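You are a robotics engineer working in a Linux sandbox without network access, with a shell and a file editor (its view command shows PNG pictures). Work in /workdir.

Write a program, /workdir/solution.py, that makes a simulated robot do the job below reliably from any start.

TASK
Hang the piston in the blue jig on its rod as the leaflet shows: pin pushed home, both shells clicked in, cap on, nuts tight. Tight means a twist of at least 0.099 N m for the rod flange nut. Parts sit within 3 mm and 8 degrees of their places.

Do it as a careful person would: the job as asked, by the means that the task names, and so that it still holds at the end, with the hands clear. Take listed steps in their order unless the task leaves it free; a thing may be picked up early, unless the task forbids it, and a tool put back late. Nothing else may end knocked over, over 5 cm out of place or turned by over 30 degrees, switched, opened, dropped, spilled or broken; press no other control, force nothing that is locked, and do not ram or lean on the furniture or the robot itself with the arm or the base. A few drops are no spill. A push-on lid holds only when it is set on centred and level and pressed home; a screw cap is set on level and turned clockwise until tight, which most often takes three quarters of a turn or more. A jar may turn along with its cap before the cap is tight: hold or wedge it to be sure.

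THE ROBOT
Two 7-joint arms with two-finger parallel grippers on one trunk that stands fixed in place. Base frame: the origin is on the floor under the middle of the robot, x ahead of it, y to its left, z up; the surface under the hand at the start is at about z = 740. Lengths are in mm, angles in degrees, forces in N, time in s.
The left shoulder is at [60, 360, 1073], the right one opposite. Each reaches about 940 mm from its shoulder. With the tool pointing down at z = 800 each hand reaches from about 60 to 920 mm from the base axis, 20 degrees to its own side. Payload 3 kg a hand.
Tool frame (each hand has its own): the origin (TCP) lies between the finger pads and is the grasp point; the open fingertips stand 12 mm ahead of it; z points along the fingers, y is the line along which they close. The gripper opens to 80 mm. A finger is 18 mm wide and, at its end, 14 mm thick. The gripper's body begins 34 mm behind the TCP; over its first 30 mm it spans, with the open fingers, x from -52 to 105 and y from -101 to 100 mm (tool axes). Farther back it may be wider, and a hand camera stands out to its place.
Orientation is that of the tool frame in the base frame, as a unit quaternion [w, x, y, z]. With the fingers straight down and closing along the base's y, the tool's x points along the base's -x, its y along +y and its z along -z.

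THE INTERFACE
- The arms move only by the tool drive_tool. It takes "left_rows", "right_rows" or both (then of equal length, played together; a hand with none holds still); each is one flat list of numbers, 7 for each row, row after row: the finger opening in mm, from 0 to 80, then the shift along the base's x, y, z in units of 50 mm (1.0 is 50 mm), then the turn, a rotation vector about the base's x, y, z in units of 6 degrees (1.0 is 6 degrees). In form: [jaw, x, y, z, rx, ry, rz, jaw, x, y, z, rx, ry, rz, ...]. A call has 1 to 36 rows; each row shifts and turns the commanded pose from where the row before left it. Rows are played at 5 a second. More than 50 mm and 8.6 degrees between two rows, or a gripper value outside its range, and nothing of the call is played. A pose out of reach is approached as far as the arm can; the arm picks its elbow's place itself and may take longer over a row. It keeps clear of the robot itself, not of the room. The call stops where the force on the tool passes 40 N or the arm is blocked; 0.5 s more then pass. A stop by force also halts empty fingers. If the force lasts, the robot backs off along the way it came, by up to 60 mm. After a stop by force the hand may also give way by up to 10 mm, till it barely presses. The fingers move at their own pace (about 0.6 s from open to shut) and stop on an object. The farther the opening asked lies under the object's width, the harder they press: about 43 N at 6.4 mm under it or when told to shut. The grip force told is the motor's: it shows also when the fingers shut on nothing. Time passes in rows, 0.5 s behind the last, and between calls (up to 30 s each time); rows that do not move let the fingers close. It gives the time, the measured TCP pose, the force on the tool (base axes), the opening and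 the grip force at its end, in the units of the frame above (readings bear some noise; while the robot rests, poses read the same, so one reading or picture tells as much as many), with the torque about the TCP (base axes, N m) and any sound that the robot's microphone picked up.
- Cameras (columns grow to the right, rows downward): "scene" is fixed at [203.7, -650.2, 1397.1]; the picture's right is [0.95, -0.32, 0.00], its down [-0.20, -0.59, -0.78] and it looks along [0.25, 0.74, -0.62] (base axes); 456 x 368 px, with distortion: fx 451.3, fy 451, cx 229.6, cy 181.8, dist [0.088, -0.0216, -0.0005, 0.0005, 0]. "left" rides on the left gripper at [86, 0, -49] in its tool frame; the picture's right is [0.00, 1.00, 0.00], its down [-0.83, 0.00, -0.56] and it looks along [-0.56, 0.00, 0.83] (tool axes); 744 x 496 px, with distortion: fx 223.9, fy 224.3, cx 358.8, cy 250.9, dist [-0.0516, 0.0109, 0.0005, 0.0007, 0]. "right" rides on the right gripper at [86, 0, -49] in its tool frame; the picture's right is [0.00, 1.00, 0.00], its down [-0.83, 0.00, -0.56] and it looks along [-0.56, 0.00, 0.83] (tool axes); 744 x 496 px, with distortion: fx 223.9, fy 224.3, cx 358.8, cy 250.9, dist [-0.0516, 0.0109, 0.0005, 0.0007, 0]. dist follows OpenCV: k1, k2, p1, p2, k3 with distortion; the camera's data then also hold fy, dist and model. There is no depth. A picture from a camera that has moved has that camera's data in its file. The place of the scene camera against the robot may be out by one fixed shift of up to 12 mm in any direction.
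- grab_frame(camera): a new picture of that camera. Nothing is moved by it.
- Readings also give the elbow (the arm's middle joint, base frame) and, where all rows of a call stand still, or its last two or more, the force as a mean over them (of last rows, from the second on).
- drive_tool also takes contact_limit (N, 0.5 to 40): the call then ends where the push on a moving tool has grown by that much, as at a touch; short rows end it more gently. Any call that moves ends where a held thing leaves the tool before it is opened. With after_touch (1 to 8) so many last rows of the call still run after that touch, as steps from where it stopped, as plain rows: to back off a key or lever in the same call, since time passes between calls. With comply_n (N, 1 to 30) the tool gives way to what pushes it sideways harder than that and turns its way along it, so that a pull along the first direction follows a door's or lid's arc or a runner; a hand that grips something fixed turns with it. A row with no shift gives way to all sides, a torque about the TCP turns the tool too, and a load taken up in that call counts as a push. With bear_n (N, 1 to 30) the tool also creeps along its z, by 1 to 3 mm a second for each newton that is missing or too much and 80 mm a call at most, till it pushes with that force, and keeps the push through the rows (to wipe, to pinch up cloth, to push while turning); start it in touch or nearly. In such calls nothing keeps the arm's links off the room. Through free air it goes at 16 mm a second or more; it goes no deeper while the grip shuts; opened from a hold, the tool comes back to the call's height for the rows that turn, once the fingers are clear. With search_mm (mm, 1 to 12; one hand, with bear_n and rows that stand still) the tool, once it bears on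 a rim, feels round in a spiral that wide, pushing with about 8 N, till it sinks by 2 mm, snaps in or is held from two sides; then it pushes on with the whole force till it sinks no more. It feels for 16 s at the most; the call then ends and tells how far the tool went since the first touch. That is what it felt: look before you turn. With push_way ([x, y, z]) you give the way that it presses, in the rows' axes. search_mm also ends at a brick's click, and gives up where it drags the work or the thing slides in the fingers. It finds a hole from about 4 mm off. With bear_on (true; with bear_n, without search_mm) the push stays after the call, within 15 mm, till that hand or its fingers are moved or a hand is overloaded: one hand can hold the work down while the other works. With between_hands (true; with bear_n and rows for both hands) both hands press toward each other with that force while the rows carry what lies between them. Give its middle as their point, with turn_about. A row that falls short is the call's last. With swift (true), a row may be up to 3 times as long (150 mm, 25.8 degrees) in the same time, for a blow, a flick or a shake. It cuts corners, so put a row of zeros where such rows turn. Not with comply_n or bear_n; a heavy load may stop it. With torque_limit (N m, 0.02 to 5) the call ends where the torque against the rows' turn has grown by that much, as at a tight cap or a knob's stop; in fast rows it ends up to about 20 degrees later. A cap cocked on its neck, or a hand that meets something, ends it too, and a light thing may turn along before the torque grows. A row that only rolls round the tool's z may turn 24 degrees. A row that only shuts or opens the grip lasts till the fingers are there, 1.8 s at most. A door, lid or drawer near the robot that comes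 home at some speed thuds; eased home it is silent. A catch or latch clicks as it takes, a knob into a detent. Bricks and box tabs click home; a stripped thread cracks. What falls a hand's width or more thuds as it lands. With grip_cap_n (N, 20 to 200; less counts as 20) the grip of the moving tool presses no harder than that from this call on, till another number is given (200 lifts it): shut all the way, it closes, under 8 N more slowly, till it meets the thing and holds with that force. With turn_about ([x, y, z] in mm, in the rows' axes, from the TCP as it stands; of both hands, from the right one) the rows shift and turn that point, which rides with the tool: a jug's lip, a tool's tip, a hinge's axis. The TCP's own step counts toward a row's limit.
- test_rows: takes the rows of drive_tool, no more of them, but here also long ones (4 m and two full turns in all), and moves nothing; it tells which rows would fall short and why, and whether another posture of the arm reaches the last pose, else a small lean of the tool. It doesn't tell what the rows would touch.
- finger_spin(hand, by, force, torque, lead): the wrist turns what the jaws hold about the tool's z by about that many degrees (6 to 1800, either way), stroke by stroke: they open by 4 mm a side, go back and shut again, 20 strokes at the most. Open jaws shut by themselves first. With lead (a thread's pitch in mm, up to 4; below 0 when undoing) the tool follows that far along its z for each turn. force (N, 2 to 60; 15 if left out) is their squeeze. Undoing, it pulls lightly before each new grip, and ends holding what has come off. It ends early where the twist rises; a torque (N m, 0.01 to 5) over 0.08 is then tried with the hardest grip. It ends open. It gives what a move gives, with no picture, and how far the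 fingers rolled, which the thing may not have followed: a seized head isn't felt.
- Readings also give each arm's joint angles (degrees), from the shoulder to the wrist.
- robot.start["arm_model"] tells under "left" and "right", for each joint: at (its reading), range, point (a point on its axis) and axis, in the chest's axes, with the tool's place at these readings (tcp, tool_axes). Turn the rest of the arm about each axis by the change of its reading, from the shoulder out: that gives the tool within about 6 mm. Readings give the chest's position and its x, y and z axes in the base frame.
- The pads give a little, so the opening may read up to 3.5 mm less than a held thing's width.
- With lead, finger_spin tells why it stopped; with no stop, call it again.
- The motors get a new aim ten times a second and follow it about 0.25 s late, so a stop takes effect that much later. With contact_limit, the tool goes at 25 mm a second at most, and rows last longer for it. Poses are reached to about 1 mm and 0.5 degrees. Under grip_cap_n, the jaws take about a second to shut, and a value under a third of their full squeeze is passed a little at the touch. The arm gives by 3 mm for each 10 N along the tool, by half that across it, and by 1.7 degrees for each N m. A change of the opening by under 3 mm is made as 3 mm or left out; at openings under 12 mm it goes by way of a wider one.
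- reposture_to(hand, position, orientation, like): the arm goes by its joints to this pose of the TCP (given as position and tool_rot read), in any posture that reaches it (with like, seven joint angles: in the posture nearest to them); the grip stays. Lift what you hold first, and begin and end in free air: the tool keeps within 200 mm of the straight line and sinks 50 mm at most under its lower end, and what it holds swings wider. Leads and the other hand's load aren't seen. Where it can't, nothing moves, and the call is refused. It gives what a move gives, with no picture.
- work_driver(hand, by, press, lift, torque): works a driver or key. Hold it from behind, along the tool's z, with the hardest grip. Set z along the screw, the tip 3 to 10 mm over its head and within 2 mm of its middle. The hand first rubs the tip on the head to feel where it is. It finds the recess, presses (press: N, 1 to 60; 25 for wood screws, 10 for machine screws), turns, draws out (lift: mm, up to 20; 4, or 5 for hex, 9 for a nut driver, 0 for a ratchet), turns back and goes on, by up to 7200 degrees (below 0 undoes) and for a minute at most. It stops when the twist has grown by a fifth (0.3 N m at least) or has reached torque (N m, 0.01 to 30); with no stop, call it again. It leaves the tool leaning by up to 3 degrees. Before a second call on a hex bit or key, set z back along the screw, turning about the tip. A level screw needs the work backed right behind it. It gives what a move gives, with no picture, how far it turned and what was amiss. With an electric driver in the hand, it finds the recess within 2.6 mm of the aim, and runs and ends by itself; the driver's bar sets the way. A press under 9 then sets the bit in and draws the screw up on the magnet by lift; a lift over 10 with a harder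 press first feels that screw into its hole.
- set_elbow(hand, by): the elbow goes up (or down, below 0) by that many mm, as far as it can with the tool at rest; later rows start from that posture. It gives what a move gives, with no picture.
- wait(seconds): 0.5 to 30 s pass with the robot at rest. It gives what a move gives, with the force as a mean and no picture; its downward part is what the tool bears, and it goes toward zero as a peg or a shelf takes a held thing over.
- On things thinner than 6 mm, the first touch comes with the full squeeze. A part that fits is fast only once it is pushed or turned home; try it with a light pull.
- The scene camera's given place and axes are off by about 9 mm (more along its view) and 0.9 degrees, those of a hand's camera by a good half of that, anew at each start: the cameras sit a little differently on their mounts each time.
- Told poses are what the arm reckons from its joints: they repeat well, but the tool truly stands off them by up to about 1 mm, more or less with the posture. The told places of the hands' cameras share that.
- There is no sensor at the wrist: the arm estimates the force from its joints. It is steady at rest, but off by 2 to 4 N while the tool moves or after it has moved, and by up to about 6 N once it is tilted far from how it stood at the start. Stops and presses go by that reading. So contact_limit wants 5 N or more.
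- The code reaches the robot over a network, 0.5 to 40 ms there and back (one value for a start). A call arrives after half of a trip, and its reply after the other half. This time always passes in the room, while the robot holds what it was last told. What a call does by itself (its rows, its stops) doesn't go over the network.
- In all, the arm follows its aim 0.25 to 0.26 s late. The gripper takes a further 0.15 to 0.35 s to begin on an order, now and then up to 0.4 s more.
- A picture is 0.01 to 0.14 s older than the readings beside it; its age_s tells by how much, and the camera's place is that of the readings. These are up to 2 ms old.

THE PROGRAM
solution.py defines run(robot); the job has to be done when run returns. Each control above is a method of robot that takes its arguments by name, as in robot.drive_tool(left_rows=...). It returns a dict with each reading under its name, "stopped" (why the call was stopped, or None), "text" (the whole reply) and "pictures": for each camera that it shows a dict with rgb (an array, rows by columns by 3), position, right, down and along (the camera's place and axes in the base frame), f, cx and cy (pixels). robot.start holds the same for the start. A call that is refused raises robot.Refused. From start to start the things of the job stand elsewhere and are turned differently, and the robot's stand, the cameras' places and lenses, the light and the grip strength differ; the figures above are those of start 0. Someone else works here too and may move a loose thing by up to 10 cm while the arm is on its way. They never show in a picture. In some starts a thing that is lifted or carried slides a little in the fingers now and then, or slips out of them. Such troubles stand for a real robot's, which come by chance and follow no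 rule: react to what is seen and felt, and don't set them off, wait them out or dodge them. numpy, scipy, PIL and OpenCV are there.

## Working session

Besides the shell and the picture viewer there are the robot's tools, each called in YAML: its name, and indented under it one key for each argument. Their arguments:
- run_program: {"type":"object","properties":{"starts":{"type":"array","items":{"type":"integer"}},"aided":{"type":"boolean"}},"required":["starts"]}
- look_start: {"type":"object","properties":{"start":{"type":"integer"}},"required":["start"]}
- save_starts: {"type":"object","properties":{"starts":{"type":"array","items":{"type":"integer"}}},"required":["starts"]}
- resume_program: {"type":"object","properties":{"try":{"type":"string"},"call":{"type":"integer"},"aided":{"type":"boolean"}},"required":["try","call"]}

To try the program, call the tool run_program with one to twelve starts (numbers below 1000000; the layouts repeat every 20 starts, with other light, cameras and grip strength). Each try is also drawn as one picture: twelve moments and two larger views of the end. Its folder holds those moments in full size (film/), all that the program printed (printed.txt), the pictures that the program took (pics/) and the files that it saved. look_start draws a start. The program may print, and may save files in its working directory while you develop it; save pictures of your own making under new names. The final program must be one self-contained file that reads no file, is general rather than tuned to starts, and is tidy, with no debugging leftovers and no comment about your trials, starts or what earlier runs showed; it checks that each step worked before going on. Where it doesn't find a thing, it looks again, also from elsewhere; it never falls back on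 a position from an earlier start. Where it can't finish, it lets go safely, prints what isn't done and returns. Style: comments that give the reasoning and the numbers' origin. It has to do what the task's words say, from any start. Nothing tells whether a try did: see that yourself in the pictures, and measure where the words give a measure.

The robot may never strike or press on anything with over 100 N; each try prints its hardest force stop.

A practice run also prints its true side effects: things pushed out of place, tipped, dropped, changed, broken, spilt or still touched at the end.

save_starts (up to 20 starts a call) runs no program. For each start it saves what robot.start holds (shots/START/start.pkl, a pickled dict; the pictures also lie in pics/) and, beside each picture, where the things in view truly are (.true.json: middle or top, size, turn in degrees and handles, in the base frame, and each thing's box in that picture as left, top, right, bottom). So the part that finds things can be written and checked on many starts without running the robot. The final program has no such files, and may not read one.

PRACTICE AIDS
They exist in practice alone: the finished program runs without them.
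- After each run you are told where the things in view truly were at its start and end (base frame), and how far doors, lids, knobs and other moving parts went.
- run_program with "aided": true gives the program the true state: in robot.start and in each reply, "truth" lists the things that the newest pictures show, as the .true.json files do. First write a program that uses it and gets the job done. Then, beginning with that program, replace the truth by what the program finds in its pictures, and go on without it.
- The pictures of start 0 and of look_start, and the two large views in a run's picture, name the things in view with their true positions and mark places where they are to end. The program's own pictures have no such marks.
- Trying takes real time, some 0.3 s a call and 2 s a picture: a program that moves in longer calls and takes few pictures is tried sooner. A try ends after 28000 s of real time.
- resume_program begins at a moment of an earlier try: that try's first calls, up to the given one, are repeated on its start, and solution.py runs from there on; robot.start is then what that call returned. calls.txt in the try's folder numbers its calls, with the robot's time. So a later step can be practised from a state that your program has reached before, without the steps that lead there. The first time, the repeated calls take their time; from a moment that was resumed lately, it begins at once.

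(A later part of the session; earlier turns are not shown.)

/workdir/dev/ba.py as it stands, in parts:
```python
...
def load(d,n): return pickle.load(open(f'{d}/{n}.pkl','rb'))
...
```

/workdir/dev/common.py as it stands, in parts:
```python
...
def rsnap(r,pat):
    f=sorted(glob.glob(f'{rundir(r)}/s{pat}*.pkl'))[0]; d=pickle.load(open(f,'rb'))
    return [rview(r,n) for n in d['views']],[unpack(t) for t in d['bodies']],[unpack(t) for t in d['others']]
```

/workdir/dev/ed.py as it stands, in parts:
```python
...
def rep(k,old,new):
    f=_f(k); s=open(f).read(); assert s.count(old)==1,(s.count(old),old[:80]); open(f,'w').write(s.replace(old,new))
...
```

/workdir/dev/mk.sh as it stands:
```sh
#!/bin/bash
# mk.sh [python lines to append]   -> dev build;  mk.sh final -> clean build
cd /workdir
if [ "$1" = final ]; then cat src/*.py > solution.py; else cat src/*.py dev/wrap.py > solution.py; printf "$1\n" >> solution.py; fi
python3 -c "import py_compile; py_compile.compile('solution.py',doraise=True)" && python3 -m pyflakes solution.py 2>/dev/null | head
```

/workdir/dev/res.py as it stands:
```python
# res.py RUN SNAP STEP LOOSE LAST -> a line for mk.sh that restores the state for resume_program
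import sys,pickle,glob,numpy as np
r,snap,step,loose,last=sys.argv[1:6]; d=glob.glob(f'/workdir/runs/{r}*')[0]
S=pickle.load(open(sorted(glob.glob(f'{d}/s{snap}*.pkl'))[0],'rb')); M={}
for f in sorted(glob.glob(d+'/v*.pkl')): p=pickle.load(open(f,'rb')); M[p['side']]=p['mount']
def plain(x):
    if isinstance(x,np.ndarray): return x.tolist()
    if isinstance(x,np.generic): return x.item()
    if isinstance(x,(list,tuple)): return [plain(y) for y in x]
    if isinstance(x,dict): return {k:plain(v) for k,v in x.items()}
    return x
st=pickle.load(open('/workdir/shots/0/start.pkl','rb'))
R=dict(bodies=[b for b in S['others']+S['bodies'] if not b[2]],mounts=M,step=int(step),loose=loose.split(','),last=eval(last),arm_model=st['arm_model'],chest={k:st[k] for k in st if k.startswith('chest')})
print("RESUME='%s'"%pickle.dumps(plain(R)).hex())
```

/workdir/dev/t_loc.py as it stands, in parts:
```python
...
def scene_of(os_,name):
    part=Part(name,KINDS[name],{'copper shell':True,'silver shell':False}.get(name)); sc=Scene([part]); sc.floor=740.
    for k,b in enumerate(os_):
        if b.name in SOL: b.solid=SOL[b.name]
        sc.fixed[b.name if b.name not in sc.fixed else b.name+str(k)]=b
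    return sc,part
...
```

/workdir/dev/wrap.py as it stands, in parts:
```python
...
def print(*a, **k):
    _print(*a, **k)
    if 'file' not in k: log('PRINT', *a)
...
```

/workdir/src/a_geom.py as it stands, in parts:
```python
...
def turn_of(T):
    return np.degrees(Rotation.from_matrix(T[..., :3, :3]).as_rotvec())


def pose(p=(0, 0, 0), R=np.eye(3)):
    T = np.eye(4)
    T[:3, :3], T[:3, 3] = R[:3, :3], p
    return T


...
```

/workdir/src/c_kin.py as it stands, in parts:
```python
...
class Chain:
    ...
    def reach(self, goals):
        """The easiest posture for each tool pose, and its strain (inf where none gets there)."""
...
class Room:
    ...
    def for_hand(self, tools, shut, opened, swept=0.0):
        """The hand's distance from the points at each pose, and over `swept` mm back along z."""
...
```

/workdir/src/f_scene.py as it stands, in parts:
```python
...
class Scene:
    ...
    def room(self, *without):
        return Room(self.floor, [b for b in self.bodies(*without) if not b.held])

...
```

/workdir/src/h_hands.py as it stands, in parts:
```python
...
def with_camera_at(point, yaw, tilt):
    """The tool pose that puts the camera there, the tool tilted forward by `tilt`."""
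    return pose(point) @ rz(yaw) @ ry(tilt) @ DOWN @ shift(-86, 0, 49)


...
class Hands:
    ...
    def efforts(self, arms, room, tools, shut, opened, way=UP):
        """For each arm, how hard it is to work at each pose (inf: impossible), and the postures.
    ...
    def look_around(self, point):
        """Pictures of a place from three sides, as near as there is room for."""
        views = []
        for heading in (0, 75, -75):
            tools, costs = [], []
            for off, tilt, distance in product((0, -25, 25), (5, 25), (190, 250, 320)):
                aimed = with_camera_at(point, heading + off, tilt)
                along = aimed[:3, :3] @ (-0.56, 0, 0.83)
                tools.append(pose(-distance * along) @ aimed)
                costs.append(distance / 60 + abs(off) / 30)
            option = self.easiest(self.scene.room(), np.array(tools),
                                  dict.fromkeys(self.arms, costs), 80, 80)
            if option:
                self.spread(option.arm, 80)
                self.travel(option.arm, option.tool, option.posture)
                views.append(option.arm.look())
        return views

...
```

```bash
cd /workdir && cat dev/t_loc.py | head -40; cat dev/mock.py | head -80; cat src/c_kin.py; ls runs/034_start35 | head -50
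```

```text
# t_loc.py RUNGLOB [name pattern] : re-run locate on the near snapshots
exec(open('/workdir/dev/common.py').read())
import re
NAMES = {'rod': 'connecting rod', 'cap': 'rod cap', 'pin': 'wrist pin', 'copper shell': 'copper bearing shell', 'silver shell': 'silver bearing shell', 'first nut': 'nut', 'second nut': 'nut'}
KINDS={'rod':ROD_KIND,'cap':CAP_KIND,'pin':PIN_KIND,'copper shell':SHELL_KIND,'silver shell':SHELL_KIND,'first nut':NUT_KIND,'second nut':NUT_KIND}
SOL={'jig':JIG,'piston':PISTON,'board':BOARD,'tray':TRAY,'leaflet':LEAFLET,'neighbour':NEIGHBOUR}
if os.environ.get('X'): exec(os.environ['X'])
def scene_of(os_,name):
    part=Part(name,KINDS[name],{'copper shell':True,'silver shell':False}.get(name)); sc=Scene([part]); sc.floor=740.
    for k,b in enumerate(os_):
        if b.name in SOL: b.solid=SOL[b.name]
        sc.fixed[b.name if b.name not in sc.fixed else b.name+str(k)]=b
    return sc,part
if __name__=='__main__':
  items=[]
  for f in sorted(glob.glob(f'/workdir/runs/{sys.argv[1]}/s*_loc_*.pkl')):
    if len(sys.argv)>2 and not re.search(sys.argv[2],f): continue
    d=pickle.load(open(f,'rb'))
    if len(d['views'])>3: continue
    r=f.split('/')[-2]; tag=f.split('/')[-1][1:-4]; name=tag[8:].replace('_',' ')
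    vs,bs,os_=rsnap(r,tag); sc,part=scene_of(os_,name)
    tr=[t for t in vs[-1].truth if t['name'].endswith(NAMES[name])]
    if not tr: continue
    ref=apply(bs[0].T,part.solid.middle) if bs else vs[-1].tool[:3,3]
    t=min(tr,key=lambda t:norm(np.array(t['centre'])-ref)); c=np.array(t['centre']); t0=time.time()
    ok=sc.locate(part,vs,c+(3,-3,0),(25,25)); mid=(part.solid.skin.min(0)+part.solid.skin.max(0))/2
    old='%s %s'%((c-apply(bs[0].T,mid)).round(1),bs[0].T[2,:3].round(2)) if bs else ''
    print(r,tag,'tilt',t['tilt'],'|',('err %s up %s sc %.2f %s'%((c-apply(part.body.T,mid)).round(1),part.body.T[2,:3].round(2),part.body.score,'LEAN'*bool(part.body.prior[2]==5))) if ok else 'NONE','| old',old,'%.0fs'%(time.time()-t0),flush=True)
    if ok: items.append((vs[-1],[part.body],r[:3]+tag,os_))
  if items: draw(items[:12],cols=min(4,len(items)),size=(400,340))
# mock.py STARTS [seed] [slip prob]: planning only, perfect vision, kinematic robot
import sys,os
src=open('/workdir/dev/common.py').read(); exec(src)
import io,contextlib,traceback
st0=pickle.load(open('/workdir/shots/0/start.pkl','rb'))
rng=np.random.default_rng(int(sys.argv[2]) if len(sys.argv)>2 else 0); SLIP=float(sys.argv[3]) if len(sys.argv)>3 else 0
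V=int(os.environ.get('V',0)); L=[]; S={}
def log(*a):
    L.append(' '.join(str(x) for x in a))
    if V: print(L[-1],file=sys.stderr)
def tl(T): return '%s t%.0f y%.0f'%(T[:3,3].round().astype(int).tolist(),angle(T[:3,2],(0,0,-1)),np.degrees(np.arctan2(-T[1,0],-T[0,0])))
class Rob:
    Refused=KeyError
    def __init__(s): s.start=dict(st0)
def setarm(a,T,q,w=None):
    x,y,z,ww=Rotation.from_matrix(T[:3,:3]).as_quat(); r=a.readings; h=a.side
    r[h+'_position']=T[:3,3].tolist(); r[h+'_tool_rot']=[ww,x,y,z]; r[h+'_joint angles']=q
    if w is not None: r[h+'_width']=w
def note(a):
    if a.part and S['picks']:
        c=S['carry'][-1]; c[1]=max(c[1],apply(a.tool,a.part.middle)[2]-740); c[2]+=1
        P=apply(a.tool,a.part.middle); c[4].append(S['job'].scene.risk(P[None]))
def call(a,control,**k):
    S['calls']+=1; T=a.tool; q=a.joints; stop=''
    if control=='reposture_to':
        w,*v=k['orientation']; T=pose(k['position'],Rotation.from_quat([*v,w]).as_matrix()); q,ok=a.chain.inverse(T[None],np.array([k['like']]),20,ease=False); q=q[0]
        if not ok[0]: log('REPOSTURE unreachable',tl(T)); return 'refused'
        setarm(a,T,q); note(a)
    elif control=='set_elbow': pass
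    elif control=='finger_spin':
        setarm(a,shift(0,0,-3)@T,q,20); a.readings['fingers rolled']=2100; return 'the torque asked for'
    else:
        rows=np.reshape(k[a.side+'_rows'],(-1,7)); d=rows[:,1:4].sum(0)*50; w=rows[:,4:].sum(0)*6
        G=pose(T[:3,3]+d,turn(w)@T[:3,:3])
        if norm(d)+norm(w)>0:
            for P in between(T,G,40,10):
                q,ok=a.chain.inverse(P[None],q[None],10); q=q[0]
            if not ok[0]: log('SHORT',a.side,tl(G),q.round()); G=a.chain.forward(q[None])[0][0]
            S['worst']=max(S['worst'],a.chain.strain(q[None])[0][0])
        jaw=rows[0,0]; setarm(a,G,q,max(jaw,S['grip']) if jaw==0 else jaw)
        note(a)
        if jaw>0 and S.get('shut'): S['grip']=0
        S['shut']=jaw==0
        if S.get('touch') and 'contact_limit' in k and abs(d[2]+12)<.1: stop='as much as was asked'; setarm(a,shift(0,0,9)@G,q)
        if k.get('contact_limit',0)>(33 if os.environ.get('LU') else 20): a.sounds.append('snap')
        if a.part and 'contact_limit' not in k and d[2]>30 and rng.random()<SLIP:
            part,a.part,a.aim=a.part,None,a.tool; part.lose(a.tool); setarm(a,G,q,0); S['grip']=0; raise Setback('slip '+part.name)
    return stop
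Arm.call=call
Arm.look=lambda a:None
_pick=Hands.pick
def pick(h,p,o):
    S['carry'].append([p.name[:3],0,0,'F',[]]); S['grip']=p.kind.width[o.index]; S['shut']=0; S['picks'].append(p.name[0]+o.arm.side[0]+'*'*int(o.opened>p.kind.width[o.index]+p.kind.slack[o.index]+1)); log('PICK',p.name,o.arm.side,'grip',o.index//len(p.kind.twins),'cost %.1f'%o.cost,tl(o.tool)); _pick(h,p,o)
Hands.pick=pick
_pd=Hands.put_down
def pd(h,a): S['carry'][-1][3]='p'; _pd(h,a)
Hands.put_down=pd
_drag=Hands.drag
def drag(h,p,r):
    S['drag']=p.body.T; m=p.middle; S['picks'].append('DRAG'); S['touch']=1
    try: _drag(h,p,r)
    finally: S['touch']=0
    log('WHY dragged',p.name,(p.last-m).round(),h.chosen.arm.side,tl(h.chosen.tool),'%.1f'%h.chosen.cost)
Hands.drag=drag
_ch=Hands.choose
def choose(h,p,*a): o=_ch(h,p,*a); log('CHOSE',p,o.arm.side,o.index,'cost %.1f'%o.cost,tl(o.tool),o.posture.round()); return o
Hands.choose=choose
_bg=Hands.best_grip
def bg(h,p,T,r,*a,**k):
    o=_bg(h,p,T,r,*a,**k)
    if k:
        if not o and T is p.body.T: S["picks"].append("(early)")
        return o
    if V and T is p.body.T:
        log(' best',p.name,(p.middle-h.scene.beside_jig(0,0)).round(),o and '%s %d %.1f %s'%(o.arm.side,o.index,o.cost,tl(o.tool)))
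    if not o and T is p.body.T and not S.get('why'):
        S['why']=1
        k=p.kind; tools=T@k.grips; room=h.scene.room(p.body); op=k.width+k.slack; hh=hand_height(tools,op)-740
        i=np.flatnonzero((hh>=.8)&np.isfinite(np.minimum(r.after,np.min(list(r.finals.values()),0))))
        cl=room.for_hand(tools[i],k.width[i],op[i]); log('WHY',p.name,(p.middle-h.scene.beside_jig(0,0)).round(),'yaw',turn_of(T).round(),len(i))

# ---------------------------------------------------------------------------------------------
# Arm kinematics, from the arm model that the robot gives at the start
# ---------------------------------------------------------------------------------------------

UTMOST = 1.5    # at a greater strain the joints leave no room to work


class Chain:
    """Forward and inverse kinematics of one arm, for many postures at once."""

    def __init__(self, model, chest):
        self.at = np.array(model["at"], float)
        self.lo, self.hi = np.array(model["range"], float).T
        self.points = apply(chest, model["point"])
        self.axes = unit(np.array(model["axis"], float)) @ chest[:3, :3].T
        self.tool = chest @ pose(model["tcp"], squared(np.array(model["tool_axes"]).T))
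        self.cross = np.cross(np.eye(3), self.axes[:, None])

    def forward(self, q):
        """Tool poses, and each joint's point and axis, for postures q (n x 7)."""
        a = np.radians(q - self.at)[:, :, None, None]
        turns = np.eye(3) + np.sin(a) * self.cross + (1 - np.cos(a)) * (self.cross @ self.cross)
        R, p = np.tile(np.eye(3), (len(q), 1, 1)), np.zeros((len(q), 3))
        points, axes = np.empty((2, len(q), 7, 3))
        for j in range(7):
            points[:, j], axes[:, j] = R @ self.points[j] + p, R @ self.axes[j]
            R = R @ turns[:, j]
            p = points[:, j] - R @ self.points[j]
        T = np.tile(np.eye(4), (len(q), 1, 1))
        T[:, :3, :3], T[:, :3, 3] = R @ self.tool[:3, :3], R @ self.tool[:3, 3] + p
        return T, points, axes

    def strain(self, q):
        """How awkward postures are, and its slope: joints near their ends, a straight wrist."""
        u = (2 * q - self.lo - self.hi) / (self.hi - self.lo)
        straight = np.exp(-(q[:, 5] / 20) ** 2)
        cost = (u ** 8).sum(1) * 2 + 0.4 * (u[:, [0, 2, 4]] ** 2).sum(1) + straight
        slope = 16 * u ** 7
        slope[:, [0, 2, 4]] += 0.8 * u[:, [0, 2, 4]]
        slope *= 2 / (self.hi - self.lo)
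        slope[:, 5] -= straight * q[:, 5] / 200
        return cost, slope

    def inverse(self, goals, q, rounds=45, ease=True, joints=7):
        """Postures for the tool poses, from the seeds q, and which of them get there.

        With `ease` the elbow drifts to where the strain is least. Only the first `joints` move.
        """
        q = np.array(q, float)
        for k in range(rounds + 1):
            T, points, axes = self.forward(q)
            spin = Rotation.from_matrix(goals[:, :3, :3] @ T[:, :3, :3].transpose(0, 2, 1))
            # 300 mm of shift weigh as much as one radian: about the length of a link.
            miss = np.c_[(goals[:, :3, 3] - T[:, :3, 3]) / 300, spin.as_rotvec()]
            if k == rounds:
                return q, norm(miss) < 0.004
            Jt = np.concatenate([np.cross(axes, T[:, None, :3, 3] - points) / 300, axes], 2)
            Jt[:, joints:] = 0
            J = Jt.transpose(0, 2, 1)
            free = np.zeros_like(q)
            if ease and k < rounds - 6:
                free = np.clip(-25 * self.strain(q)[1], -0.15, 0.15)
            rest = miss[..., None] - J @ free[..., None]
            step = (Jt @ np.linalg.solve(J @ Jt + 0.002 * np.eye(6), rest))[..., 0] + free
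            step /= np.maximum(1, np.abs(step).max(1, keepdims=True) / 0.4)
            q = np.clip(q + np.degrees(step), self.lo + 5, self.hi - 5)

    def reach(self, goals):
        """The easiest posture for each tool pose, and its strain (inf where none gets there)."""
        # The elbow upright or swung either way, and the last joint in either half of its range.
        seeds = np.array([[j1, 10, j3, 120, j5, 50, j7] for j7 in (-130, 30)
                          for j1, j3, j5 in ((15, 0, 0), (50, -40, 50), (10, 30, -80))], float)
        q, there = self.inverse(np.repeat(goals, len(seeds), 0), np.tile(seeds, (len(goals), 1)))
        cost = self.strain(q)[0]
        cost[~there | (cost > UTMOST)] = np.inf
        best = np.arange(len(goals)) * len(seeds) + cost.reshape(-1, len(seeds)).argmin(1)
        return q[best], cost[best]

    def course(self, q0, q1, halvings=3):
        """Postures from q0 to q1 with the TCP on a straight line.

        They lie so close that the TCP strays by under 15 mm on the joints' way between them.
        """
        q = np.linspace(q0, q1, 3)
        first, middle, last = self.forward(q)[0]
        halfway = pose((first + last)[:3, 3] / 2, middle)
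        if not halvings or gap(middle, halfway)[0] < 15 and np.abs(q1 - q0).max() < 80:
            return [q0, q1]
        on_line, there = self.inverse(halfway[None], q[1:2], 20, ease=False)
        mid = on_line[0] if there[0] else q[1]
        return self.course(q0, mid, halvings - 1)[:-1] + self.course(mid, q1, halvings - 1)

    def balls(self, q):
        """Centres and radii of balls that cover the forearm and the wrist."""
        T, points, axes = self.forward(q)
        elbow, wrist, tcp, back = points[:, 3], points[:, 4], T[:, :3, 3], -T[:, :3, 2]
        centres = [wrist + s * (elbow - wrist) for s in (0, 0.2, 0.4, 0.7, 1)]
        # The forearm holds the wrist by a plate, on the side that faces the other arm at the start.
        centres += [centre - 72 * np.sign(self.points[0, 1]) * axes[:, 5] for centre in centres[:2]]
        centres += [tcp + d * back for d in (130, 170, 210, 250)]
        return np.stack(centres, 1), np.array([55, 55, 60, 65, 75, 56, 50] + [50] * 4)


# ---------------------------------------------------------------------------------------------
# Room for the hand
# ---------------------------------------------------------------------------------------------

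# The half of the hand at y >= 0 as boxes in the tool frame: a finger in three pieces (y from its
# pad), the gripper's body, the box on its back and the camera on its stalk.
HAND_LO = np.array([[-9, 0, -6], [-9.5, 6, -15], [-10.5, 9, -34],
                    [-25, 0, -135], [-52, 0, -95], [25, 0, -90]])
HAND_HI = np.array([[9, 14.4, 12.2], [9.5, 21, -6], [10.5, 26, -15],
                    [25, 104, -34], [-25, 18, -42], [107, 25, -35]])
IS_FINGER = np.array([1, 1, 1, 0, 0, 0])
SPARE = 4.5 * (1 - IS_FINGER)       # the body is measured less well than the fingers
FAR = 40.0                          # clearances are not told apart beyond this


def hand_boxes(count, shut, opened):
    """The hand's boxes with the fingers anywhere between two openings, for `count` poses."""
    lo, hi = (np.tile(corner, (count, 1, 1)) for corner in (HAND_LO, HAND_HI))
    lo[..., 1] += np.outer(np.broadcast_to(shut, count) / 2, IS_FINGER)
    hi[..., 1] += np.outer(np.broadcast_to(opened, count) / 2, IS_FINGER)
    return lo, hi


def hand_height(tools, opened):
    """The z of the hand's lowest point at each tool pose."""
    lo, hi = hand_boxes(len(tools), 0, opened)
    up = tools[:, None, 2, :3].copy()
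    up[..., 1] = -np.abs(up[..., 1])
    return (tools[:, None, 2, 3] + np.minimum(up * lo, up * hi).sum(2) - SPARE).min(1)


class Room:
    """What is in the way at one moment: a cloud of points, and all that is under a floor."""

    def __init__(self, floor, bodies):
        self.floor = floor
        self.points = np.vstack([apply(b.T, b.solid.skin) for b in bodies] + [[0, 0, -1000]])
        self.tree = cKDTree(self.points)

    def for_hand(self, tools, shut, opened, swept=0.0):
        """The hand's distance from the points at each pose, and over `swept` mm back along z."""
        lo, hi = hand_boxes(len(tools), shut, opened)
        lo[..., 2] -= swept
        clear = np.full(len(tools), FAR)
        for i, tool in enumerate(tools):
            centre = apply(tool, (0, 0, -70 - swept / 2))
            near = self.tree.query_ball_point(centre, 125 + FAR + swept / 2)
            if near:
                P = (self.points[near] - tool[:3, 3]) @ tool[:3, :3]
                P[:, 1] = np.abs(P[:, 1])
                out = np.maximum(np.maximum(lo[i, :, None] - P, P - hi[i, :, None]), 0)
                clear[i] = min(FAR, (np.sqrt((out * out).sum(2).min(1)) - SPARE).min())
        return clear

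    def for_balls(self, centres, radii=0.0):
        """Clearance of each set of balls (or points) from the points and the floor."""
        distance = self.tree.query(centres, distance_upper_bound=FAR + np.max(radii))[0]
        return np.minimum((np.minimum(distance, centres[..., 2] - self.floor) - radii).min(-1), FAR)
calls.txt
film
film.png
log.txt
pics
printed.txt
s003_loc_second_nut.pkl
s013_loc_second_nut.pkl
s016_loc_second_nut.pkl
s019_loc_second_nut.pkl
s022_loc_second_nut.pkl
s032_loc_second_nut.pkl
s035_loc_second_nut.pkl
s038_loc_second_nut.pkl
s041_loc_second_nut.pkl
s051_loc_second_nut.pkl
s054_loc_second_nut.pkl
s057_loc_second_nut.pkl
s060_loc_second_nut.pkl
s070_loc_second_nut.pkl
s073_loc_second_nut.pkl
s076_loc_second_nut.pkl
s079_loc_second_nut.pkl
s089_loc_second_nut.pkl
s092_loc_second_nut.pkl
s095_loc_second_nut.pkl
s098_loc_second_nut.pkl
s108_loc_second_nut.pkl
s111_loc_second_nut.pkl
s114_loc_second_nut.pkl
solution.py
v001.jpg
v001.pkl
v002.jpg
v002.pkl
v003.jpg
v003.pkl
v004.jpg
v004.pkl
v005.jpg
v005.pkl
v006.jpg
v006.pkl
v007.jpg
v007.pkl
v008.jpg
v008.pkl
v009.jpg
v009.pkl
v010.jpg
```

```bash
cd /workdir && cat dev/common.py; cat > dev/t_look.py <<'E'
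__name__='x'; exec(open('/workdir/dev/t_loc.py').read())
st0=pickle.load(open('/workdir/shots/0/start.pkl','rb'))
class Rob:
    Refused=KeyError
    def __init__(s): s.start=dict(st0)
vs,bs,os_=rsnap('034_start35','013_loc_second_nut'); sc,part=scene_of(os_,'second nut')
for n,b in sc.fixed.items(): print(n,b.T[:3,3].round(),turn_of(b.T).round())
h=Hands(Rob(),sc); room=sc.room(); point=np.array([868,-72,750.])
for heading in (0,75,-75):
  for off,tilt,distance in product((0,-25,25),(-15,5,25),(190,250,320)):
    aimed = with_camera_at(point, heading + off, tilt)
    along = aimed[:3, :3] @ (-0.56, 0, 0.83)
    T=pose(-distance * along) @ aimed
    cl=room.for_hand(T[None],80,80)[0]
    r=[a.chain.reach(T[None])[1][0] for a in h.arms]
    e=h.efforts(h.arms,room,T[None],80,80)
    print(heading+off,tilt,distance,T[:3,3].round(),'clear %.0f'%cl,np.round(r,1),[round(float(e[a][0][0]),1) for a in h.arms])
E
python3 dev/t_look.py
```

```text
import sys,pickle,glob,json,time,os
G={}
def build(*extra):
    fs=sorted(glob.glob('/workdir/src/*.py'))
    return ''.join(open(f).read() for f in fs)
for f in sorted(glob.glob('/workdir/src/*.py')): exec(compile(open(f).read(),f,'exec'),globals())
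np.set_printoptions(suppress=True,precision=2,linewidth=170)
def newmount(): return Body(None,np.eye(4),[6,6,6,.7,.7,.7])
def loadview(d,n,mounts):
    p=pickle.load(open(f'{d}/{n}.pkl','rb')); h=p['hand']; q=p['poses'][h+'_tool_rot']
    v=View(p,pose(p['poses'][h+'_position'],Rotation.from_quat([*q[1:],q[0]]).as_matrix()),p['poses'][h+'_width'],mounts[h]); v.n=n; v.raw=p['rgb']; return v
def truth(s):
    T={}
    for c in ['scene','right','left']:
        for t in json.load(open(f'/workdir/shots/{s%20}/pics/000_{c}.true.json'))['things']: T.setdefault((t['name'],tuple(t['centre'])),t)
    return list(T.values())
def draw(items,cols=3,size=(500,400),out='/workdir/dev/v.png',gain=1.3,maxs=7):
    # items: (view, bodies[, title])
    ims=[]
    for it in items:
        v,bs=it[:2]
        uvs=[edge_points(b,v,list(bs)+list(it[3] if len(it)>3 else []),2.0)[1] for b in bs]
        uv=np.vstack([u for u in uvs]+[np.zeros((0,2))])
        if len(uv)==0: uv=np.array([[0,0],v.size])
        c=(uv.max(0)+uv.min(0))/2; s=min(maxs,(np.array(size)/((uv.max(0)-uv.min(0))*1.15+10)).min())
        M=np.array([[-s,0,size[0]/2+s*c[0]],[0,-s,size[1]/2+s*c[1]]])
        im=cv2.warpAffine(np.clip(v.rgb[:,:,::-1]*gain,0,255).astype(np.uint8),M,size,flags=cv2.INTER_CUBIC)
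        for u,col in zip(uvs,[(0,255,0),(0,0,255),(255,255,0),(255,0,255),(0,255,255)]*5):
            for q in u@M[:,:2].T+M[:,2]: cv2.rectangle(im,(int(round(q[0])),int(round(q[1]))),(int(round(q[0]))+(s>3),int(round(q[1]))+(s>3)),col,-1)
        cv2.putText(im,str(it[2]) if len(it)>2 else str(getattr(v,'n','')),(4,14),0,0.5,(0,255,255)); ims.append(im)
    while len(ims)%cols: ims.append(ims[0]*0)
    cv2.imwrite(out,np.vstack([np.hstack(ims[i:i+cols]) for i in range(0,len(ims),cols)]))
def rundir(r): return sorted(glob.glob(f'/workdir/runs/{r}*'))[0]
_M={}
def rview(r,n,mounts=None):
    d=rundir(r); p=pickle.load(open(f'{d}/v{n:03d}.pkl','rb'))
    pic=dict(p['pic']); pic['rgb']=cv2.imread(f'{d}/v{n:03d}.jpg')[:,:,::-1]
    if mounts is None: m=newmount(); m.T=p['mount'].copy()
    else: m=mounts[p['side']]
    v=View(pic,p['tool'],p['opening'],m); v.n=n; v.side=p['side']; v.truth=p['truth']; v.logged=p['mount']; return v
def unpack(t):
    name,T,held,prisms,lines,prior,frame,pivot=t
    b=Body(Solid(*[Prism(a,lo,hi,*loops,drawn=dr,floor=fl) for a,lo,hi,loops,dr,fl in prisms],lines=lines),T,prior,frame,pivot,held); b.name=name; return b
def rsnap(r,pat):
    f=sorted(glob.glob(f'{rundir(r)}/s{pat}*.pkl'))[0]; d=pickle.load(open(f,'rb'))
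    return [rview(r,n) for n in d['views']],[unpack(t) for t in d['bodies']],[unpack(t) for t in d['others']]
jig [700.  50. 740.] [-0.  0.  0.]
piston [701.  50. 783.] [-0.  0.  0.]
leaflet [904. -16. 740.] [-0. -0. -9.]
neighbour [702.  48. 740.] [0. 0. 0.]
tray [ 729. -378.  740.] [0. 0. 0.]
board [ 773. -129.  740.] [0. 0. 7.]
rod [700.  50. 783.] [0. 0. 0.]
0 -15 190 [820. -72. 850.] clear 40 [inf  0.] [inf, 0.0]
0 -15 250 [775. -72. 889.] clear 23 [0.1 0. ] [0.1, 0.1]
0 -15 320 [722. -72. 935.] clear 23 [0. 0.] [0.1, 0.1]
0 5 190 [857. -72. 860.] clear 40 [inf inf] [inf, inf]
0 5 250 [828. -72. 913.] clear 40 [inf inf] [inf, inf]
0 5 320 [794. -72. 974.] clear 40 [inf inf] [inf, inf]
0 25 190 [895. -72. 857.] clear 6 [inf inf] [inf, inf]
0 25 250 [886. -72. 916.] clear 40 [inf inf] [inf, inf]
0 25 320 [875. -72. 986.] clear 40 [inf inf] [inf, inf]
-25 -15 190 [825. -52. 850.] clear -2 [inf 0.1] [inf, inf]
-25 -15 250 [784. -33. 889.] clear -4 [0.  0.1] [inf, inf]
-25 -15 320 [736. -10. 935.] clear 17 [0.  0.1] [0.2, 0.2]
-25 5 190 [858. -67. 860.] clear 40 [inf inf] [inf, inf]
-25 5 250 [832. -55. 913.] clear 40 [inf inf] [inf, inf]
-25 5 320 [801. -41. 974.] clear 40 [inf inf] [inf, inf]
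-25 25 190 [893. -84. 857.] clear 5 [inf inf] [inf, inf]
-25 25 250 [884. -80. 916.] clear 40 [inf inf] [inf, inf]
-25 25 320 [874. -75. 986.] clear 40 [inf inf] [inf, inf]
25 -15 190 [825. -92. 850.] clear 35 [inf  0.] [inf, 0.0]
25 -15 250 [ 784. -111.  889.] clear 33 [inf  0.] [inf, 0.0]
25 -15 320 [ 736. -134.  935.] clear 40 [inf 0.1] [inf, 0.0]
25 5 190 [858. -77. 860.] clear 34 [inf inf] [inf, inf]
25 5 250 [832. -89. 913.] clear 40 [inf inf] [inf, inf]
25 5 320 [ 801. -103.  974.] clear 40 [inf inf] [inf, inf]
25 25 190 [893. -60. 857.] clear -4 [inf inf] [inf, inf]
25 25 250 [884. -64. 916.] clear 29 [inf inf] [inf, inf]
25 25 320 [874. -69. 986.] clear 40 [inf inf] [inf, inf]
75 -15 190 [ 856. -118.  850.] clear 6 [inf 0.3] [inf, 1.8]
75 -15 250 [ 844. -162.  889.] clear 30 [inf  0.] [inf, 0.0]
75 -15 320 [ 830. -213.  935.] clear 40 [inf  0.] [inf, 0.0]
75 5 190 [865. -82. 860.] clear 6 [inf inf] [inf, inf]
75 5 250 [ 858. -111.  913.] clear 34 [inf inf] [inf, inf]
75 5 320 [ 849. -143.  974.] clear 40 [inf inf] [inf, inf]
75 25 190 [875. -45. 857.] clear -1 [inf inf] [inf, inf]
75 25 250 [873. -55. 916.] clear 24 [inf inf] [inf, inf]
75 25 320 [870. -65. 986.] clear 40 [inf inf] [inf, inf]
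50 -15 190 [ 837. -109.  850.] clear 32 [inf  0.] [inf, 0.0]
50 -15 250 [ 808. -143.  889.] clear 40 [inf  0.] [inf, 0.0]
50 -15 320 [ 774. -184.  935.] clear 40 [inf  0.] [inf, 0.0]
50 5 190 [861. -80. 860.] clear 14 [inf inf] [inf, inf]
50 5 250 [ 842. -103.  913.] clear 40 [inf inf] [inf, inf]
50 5 320 [ 820. -129.  974.] clear 40 [inf inf] [inf, inf]
50 25 190 [886. -51. 857.] clear -4 [inf inf] [inf, inf]
50 25 250 [880. -58. 916.] clear 17 [inf inf] [inf, inf]
50 25 320 [873. -67. 986.] clear 40 [inf inf] [inf, inf]
100 -15 190 [ 876. -119.  850.] clear -4 [inf inf] [inf, inf]
100 -15 250 [ 884. -164.  889.] clear -4 [inf inf] [inf, inf]
100 -15 320 [ 893. -216.  935.] clear 3 [inf inf] [inf, inf]
100 5 190 [870. -83. 860.] clear 5 [inf inf] [inf, inf]
100 5 250 [ 875. -111.  913.] clear 21 [inf inf] [inf, inf]
100 5 320 [ 881. -145.  974.] clear 40 [inf inf] [inf, inf]
100 25 190 [863. -45. 857.] clear 19 [inf inf] [inf, inf]
100 25 250 [865. -54. 916.] clear 40 [inf inf] [inf, inf]
100 25 320 [867. -65. 986.] clear 40 [inf inf] [inf, inf]
-75 -15 190 [856. -26. 850.] clear 23 [inf inf] [inf, inf]
-75 -15 250 [844.  18. 889.] clear 18 [inf inf] [inf, inf]
-75 -15 320 [830.  69. 935.] clear 30 [0.1 inf] [0.1, inf]
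-75 5 190 [865. -62. 860.] clear 8 [inf inf] [inf, inf]
-75 5 250 [858. -33. 913.] clear 40 [inf inf] [inf, inf]
-75 5 320 [849.  -1. 974.] clear 40 [inf inf] [inf, inf]
-75 25 190 [875. -99. 857.] clear -4 [inf inf] [inf, inf]
-75 25 250 [873. -89. 916.] clear 17 [inf inf] [inf, inf]
-75 25 320 [870. -79. 986.] clear 40 [inf inf] [inf, inf]
-100 -15 190 [876. -25. 850.] clear 1 [inf inf] [inf, inf]
-100 -15 250 [884.  20. 889.] clear 16 [inf inf] [inf, inf]
-100 -15 320 [893.  72. 935.] clear 37 [inf inf] [inf, inf]
-100 5 190 [870. -61. 860.] clear 6 [inf inf] [inf, inf]
-100 5 250 [875. -33. 913.] clear 31 [inf inf] [inf, inf]
-100 5 320 [881.   1. 974.] clear 40 [inf inf] [inf, inf]
-100 25 190 [863. -99. 857.] clear 1 [inf inf] [inf, inf]
-100 25 250 [865. -90. 916.] clear 30 [inf inf] [inf, inf]
-100 25 320 [867. -79. 986.] clear 40 [inf inf] [inf, inf]
-50 -15 190 [837. -35. 850.] clear 22 [inf inf] [inf, inf]
-50 -15 250 [808.  -1. 889.] clear -3 [ 0. inf] [inf, inf]
-50 -15 320 [774.  40. 935.] clear 13 [ 0. inf] [0.4, inf]
-50 5 190 [861. -64. 860.] clear 25 [inf inf] [inf, inf]
-50 5 250 [842. -41. 913.] clear 40 [inf inf] [inf, inf]
-50 5 320 [820. -15. 974.] clear 40 [inf inf] [inf, inf]
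-50 25 190 [886. -93. 857.] clear -4 [inf inf] [inf, inf]
-50 25 250 [880. -86. 916.] clear 24 [inf inf] [inf, inf]
-50 25 320 [873. -77. 986.] clear 40 [inf inf] [inf, inf]
```

```bash
cd /workdir && cat dev/ed.py && python3 - <<'E'
exec(open('/workdir/dev/ed.py').read())
rep('h','''            for off, tilt, distance in product((0, -25, 25), (5, 25), (190, 250, 320)):
''','''            # A far place can only be seen from a hand that leans out, and so at a slant.
            for off, tilt, distance in product((0, -25, 25), (25, 5, -8, -25), (190, 250, 320)):
''')
rep('h','''costs.append(distance / 60 + abs(off) / 30)''','''costs.append(distance / 60 + abs(off) / 30 + max(-tilt, 0) / 8)''')
rep('h','''the tool tilted forward by `tilt`."""''','''looking `tilt` more steeply than 56 degrees."""''')
E
sed -n 18,24p src/h_hands.py
dev/mk.sh "TRIES=6\n$(python3 dev/res.py 033_start35 084_loc 9 'second nut' "{'second nut':(665,-21,965)}")"
```

```text
import glob
def _f(k): return '/workdir/'+k if '/' in k else glob.glob('/workdir/src/%s_*.py'%k)[0]
def rep(k,old,new):
    f=_f(k); s=open(f).read(); assert s.count(old)==1,(s.count(old),old[:80]); open(f,'w').write(s.replace(old,new))
def between_(k,a,b,new):
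    "replace from a (inclusive) up to b (exclusive)"
    f=_f(k); s=open(f).read(); assert s.count(a)==1,(s.count(a),a); i=s.index(a); j=s.index(b,i) if b else len(s); open(f,'w').write(s[:i]+new+s[j:])
Route = namedtuple("Route", "to_go finals after ready")


def with_camera_at(point, yaw, tilt):
    """The tool pose that puts the camera there, looking `tilt` more steeply than 56 degrees."""
    return pose(point) @ rz(yaw) @ ry(tilt) @ DOWN @ shift(-86, 0, 49)
```

resume_program:
  try: "033_start35"
  call: 537
  aided: true

```text
start 35: the program ran to its end; ended at 1431 s after 205 calls; force stops 0; side effects: none; picture: runs/035_start35/film.png
truly, at the start (base frame, mm): short connecting rod middle [748.0, 244.0, 751.0], turned 163.0 degrees; short wrist pin middle [769.0, -90.0, 757.0], turned -84.0 degrees; rod cap middle [532.0, 226.0, 754.0], turned -26.0 degrees; copper bearing shell middle [615.0, -110.0, 749.0], turned 105.0 degrees; silver bearing shell middle [511.0, -67.0, 749.0], turned -18.0 degrees; rod flange nut middle [639.0, 132.0, 746.0], turned 151.0 degrees; rod flange nut middle [620.0, -252.0, 746.0], turned 60.0 degrees; scrap tray middle [730.0, -380.0, 755.0], turned -90.0 degrees; wear plate middle [550.0, -495.0, 743.0], turned -90.0 degrees; shell board middle [774.0, -130.0, 751.0], turned -174.0 degrees; new piston middle [700.0, 50.0, 779.0], turned -180.0 degrees
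truly, at the end (base frame, mm): short connecting rod middle [700.0, 50.0, 851.0], turned 0.0 degrees; short wrist pin middle [700.0, 50.0, 783.0], turned -88.0 degrees; rod cap middle [700.0, 51.0, 909.0], turned 0.0 degrees; copper bearing shell middle [700.0, 51.0, 884.0], turned -1.0 degrees; silver bearing shell middle [700.0, 51.0, 906.0], turned 0.0 degrees; rod flange nut middle [700.0, 21.0, 929.0], turned 143.0 degrees; rod flange nut middle [700.0, 81.0, 929.0], turned 142.0 degrees; hex key middle [550.0, -785.0, 788.0], turned -90.0 degrees; pump cover middle [550.0, -645.0, 755.0], turned -90.0 degrees; key block middle [550.0, -785.0, 760.0], turned -90.0 degrees; wear plate middle [550.0, -495.0, 743.0], turned -90.0 degrees; cover screw middle [662.0, -710.0, 766.0], turned -90.0 degrees; cover screw middle [662.0, -780.0, 766.0], turned -90.0 degrees
Done: pin home, both shells clicked in, cap on, both nuts tight.
calls 203 views 36 time 1431 cpu 63
```

```bash
cd /workdir && W=190 python3 dev/l.py 035_start35 "=== fit_nut" | grep -v "^ *#\|view" | head -60; dev/mk.sh "TRIES=6"
```

```text
=== fit_nut
 LOOK_AROUND
 locate second nut half (150,150): NONE err [35,40,179] tilt 0 yaw 143.0
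 SURVEY
 fixtures [('leaflet','[904,-16,740]',0.6),('tray','[729.2,-377.7,740]',0.65),('board','[772.6,-128.6,740]',0.6)]
 locate second nut half (260,360): NONE err [20.4,18.9,189] tilt 0 yaw 143.0
 LOOK_AROUND
 locate second nut half (60,60): [866,-71.8,747] up [0,0.99,0.11] sc0.47 LEAN err [2,-0.2,0] tilt 90 yaw 99.0
 APPROACH second nut to_go [12.9 23.9 34.9]
  locate second nut half (25,25): [866.3,-72,747.4] up [0,0.99,0.11] sc0.48 LEAN err [1.7,0,-0.4] tilt 90 yaw 99.0
 PICK second nut right grip 20 open 31 cost 23.5 [866,-72.1,757.9] tilt 33 yaw -170
 PUT DOWN second nut
  drop cost 13.4 at [630.6,-122.6,746] tool tilt 22 yaw 110 up [0,0,1]
  slid? 0.47 [0.1,0,0.2] 2.0
  refit first nut held sc0.47 moved [0.1,0,0.2] [0,1.6,0] at [629.5,-120.5,795.9] err [0.5,0.5,-0.9] tilt 145 yaw 5.0
 APPROACH second nut to_go [12.9 23.9 34.9]
  locate second nut half (25,25): [632.3,-125.5,746] up [0,0,-1] sc0.63
  locate second nut half (25,25): [631.6,-126.9,746] up [0,0,-1] sc0.87
 PICK second nut right grip 18 open 31 cost 33.7 [631.1,-128.3,756.4] tilt 40 yaw -110
 PUT DOWN second nut
  drop cost 24.1 at [613,-144,754.3] tool tilt 22 yaw 130 up [0,1,0]
  slid? 0.44 [0.1,0.1,0.3] -0.0
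  refit first nut held sc0.44 moved [0.2,0.1,0.2] [0,0,0] at [609.5,-139.9,795.7] err [0.5,-0.1,-0.7] tilt 118 yaw -125.0
 APPROACH second nut to_go [12.9 23.9 34.9]
  locate second nut half (25,25): [611.9,-143.6,746.4] up [0,1,0] sc0.36 err [1.1,-0.4,0.6] tilt 90 yaw -140.0
 PICK second nut right grip 20 open 31 cost 22.5 [611.1,-142.4,756.8] tilt 40 yaw 126
 PUT DOWN second nut
  drop cost 13.1 at [611.4,-142.1,746] tool tilt 22 yaw 130 up [0,0,1]
  slid? 0.49 [0.2,0,0.2] -0.0
  refit first nut held sc0.49 moved [0.2,0,0.1] [0,-0.1,0] at [609.2,-140.8,796.5] err [0.8,-0.2,-0.5] tilt 28 yaw -166.0
 APPROACH second nut to_go [12.9 23.9 34.9]
  locate second nut half (25,25): [612.6,-145.1,746] up [0,0,1] sc0.57 err [1.4,-0.9,0] tilt 0 yaw -167.0
 PICK second nut right grip 0 open 29 cost 11.5 [612.6,-145.1,755.2] tilt 0 yaw 105
 CHOSE to fit the second nut: right #4 cost 3.1 [700.4,79.3,941.2] tilt 0 yaw 60
 slid? 0.56 [0.1,0.2,-0.1] 9.0
 refit first nut held sc0.49 moved [-0.4,0.2,0.1] [0,0,0] at [700.3,78.3,951.3] err [0.7,-0.3,0.7] tilt 0 yaw 149.0
 refit rod sc0.57 moved [-0.9,0.5,0] [0,-0.2,1.3] at [699.4,50,851.4] err [0.6,0,-0.4] tilt 0 yaw 0.0
=== square_up
 CHOSE to turn the piston back: right #0 cost 0.8 [699.3,49.9,925.9] tilt 0 yaw 91
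 refit rod sc0.25 moved [0.1,0.4,0] [0,0.1,-1.8] at [699.4,50.3,851.4] err [0.6,-0.3,-0.4] tilt 0 yaw -5.0
 refit rod sc0.54 moved [-0.9,0.9,0] [0,-0.1,-6.9] at [698.5,50.9,851.4] err [1.5,-0.9,-0.4] tilt 0 yaw -5.0
=== stand_back
PRINT Done: pin home,both shells clicked in,cap on,both nuts tight.
```

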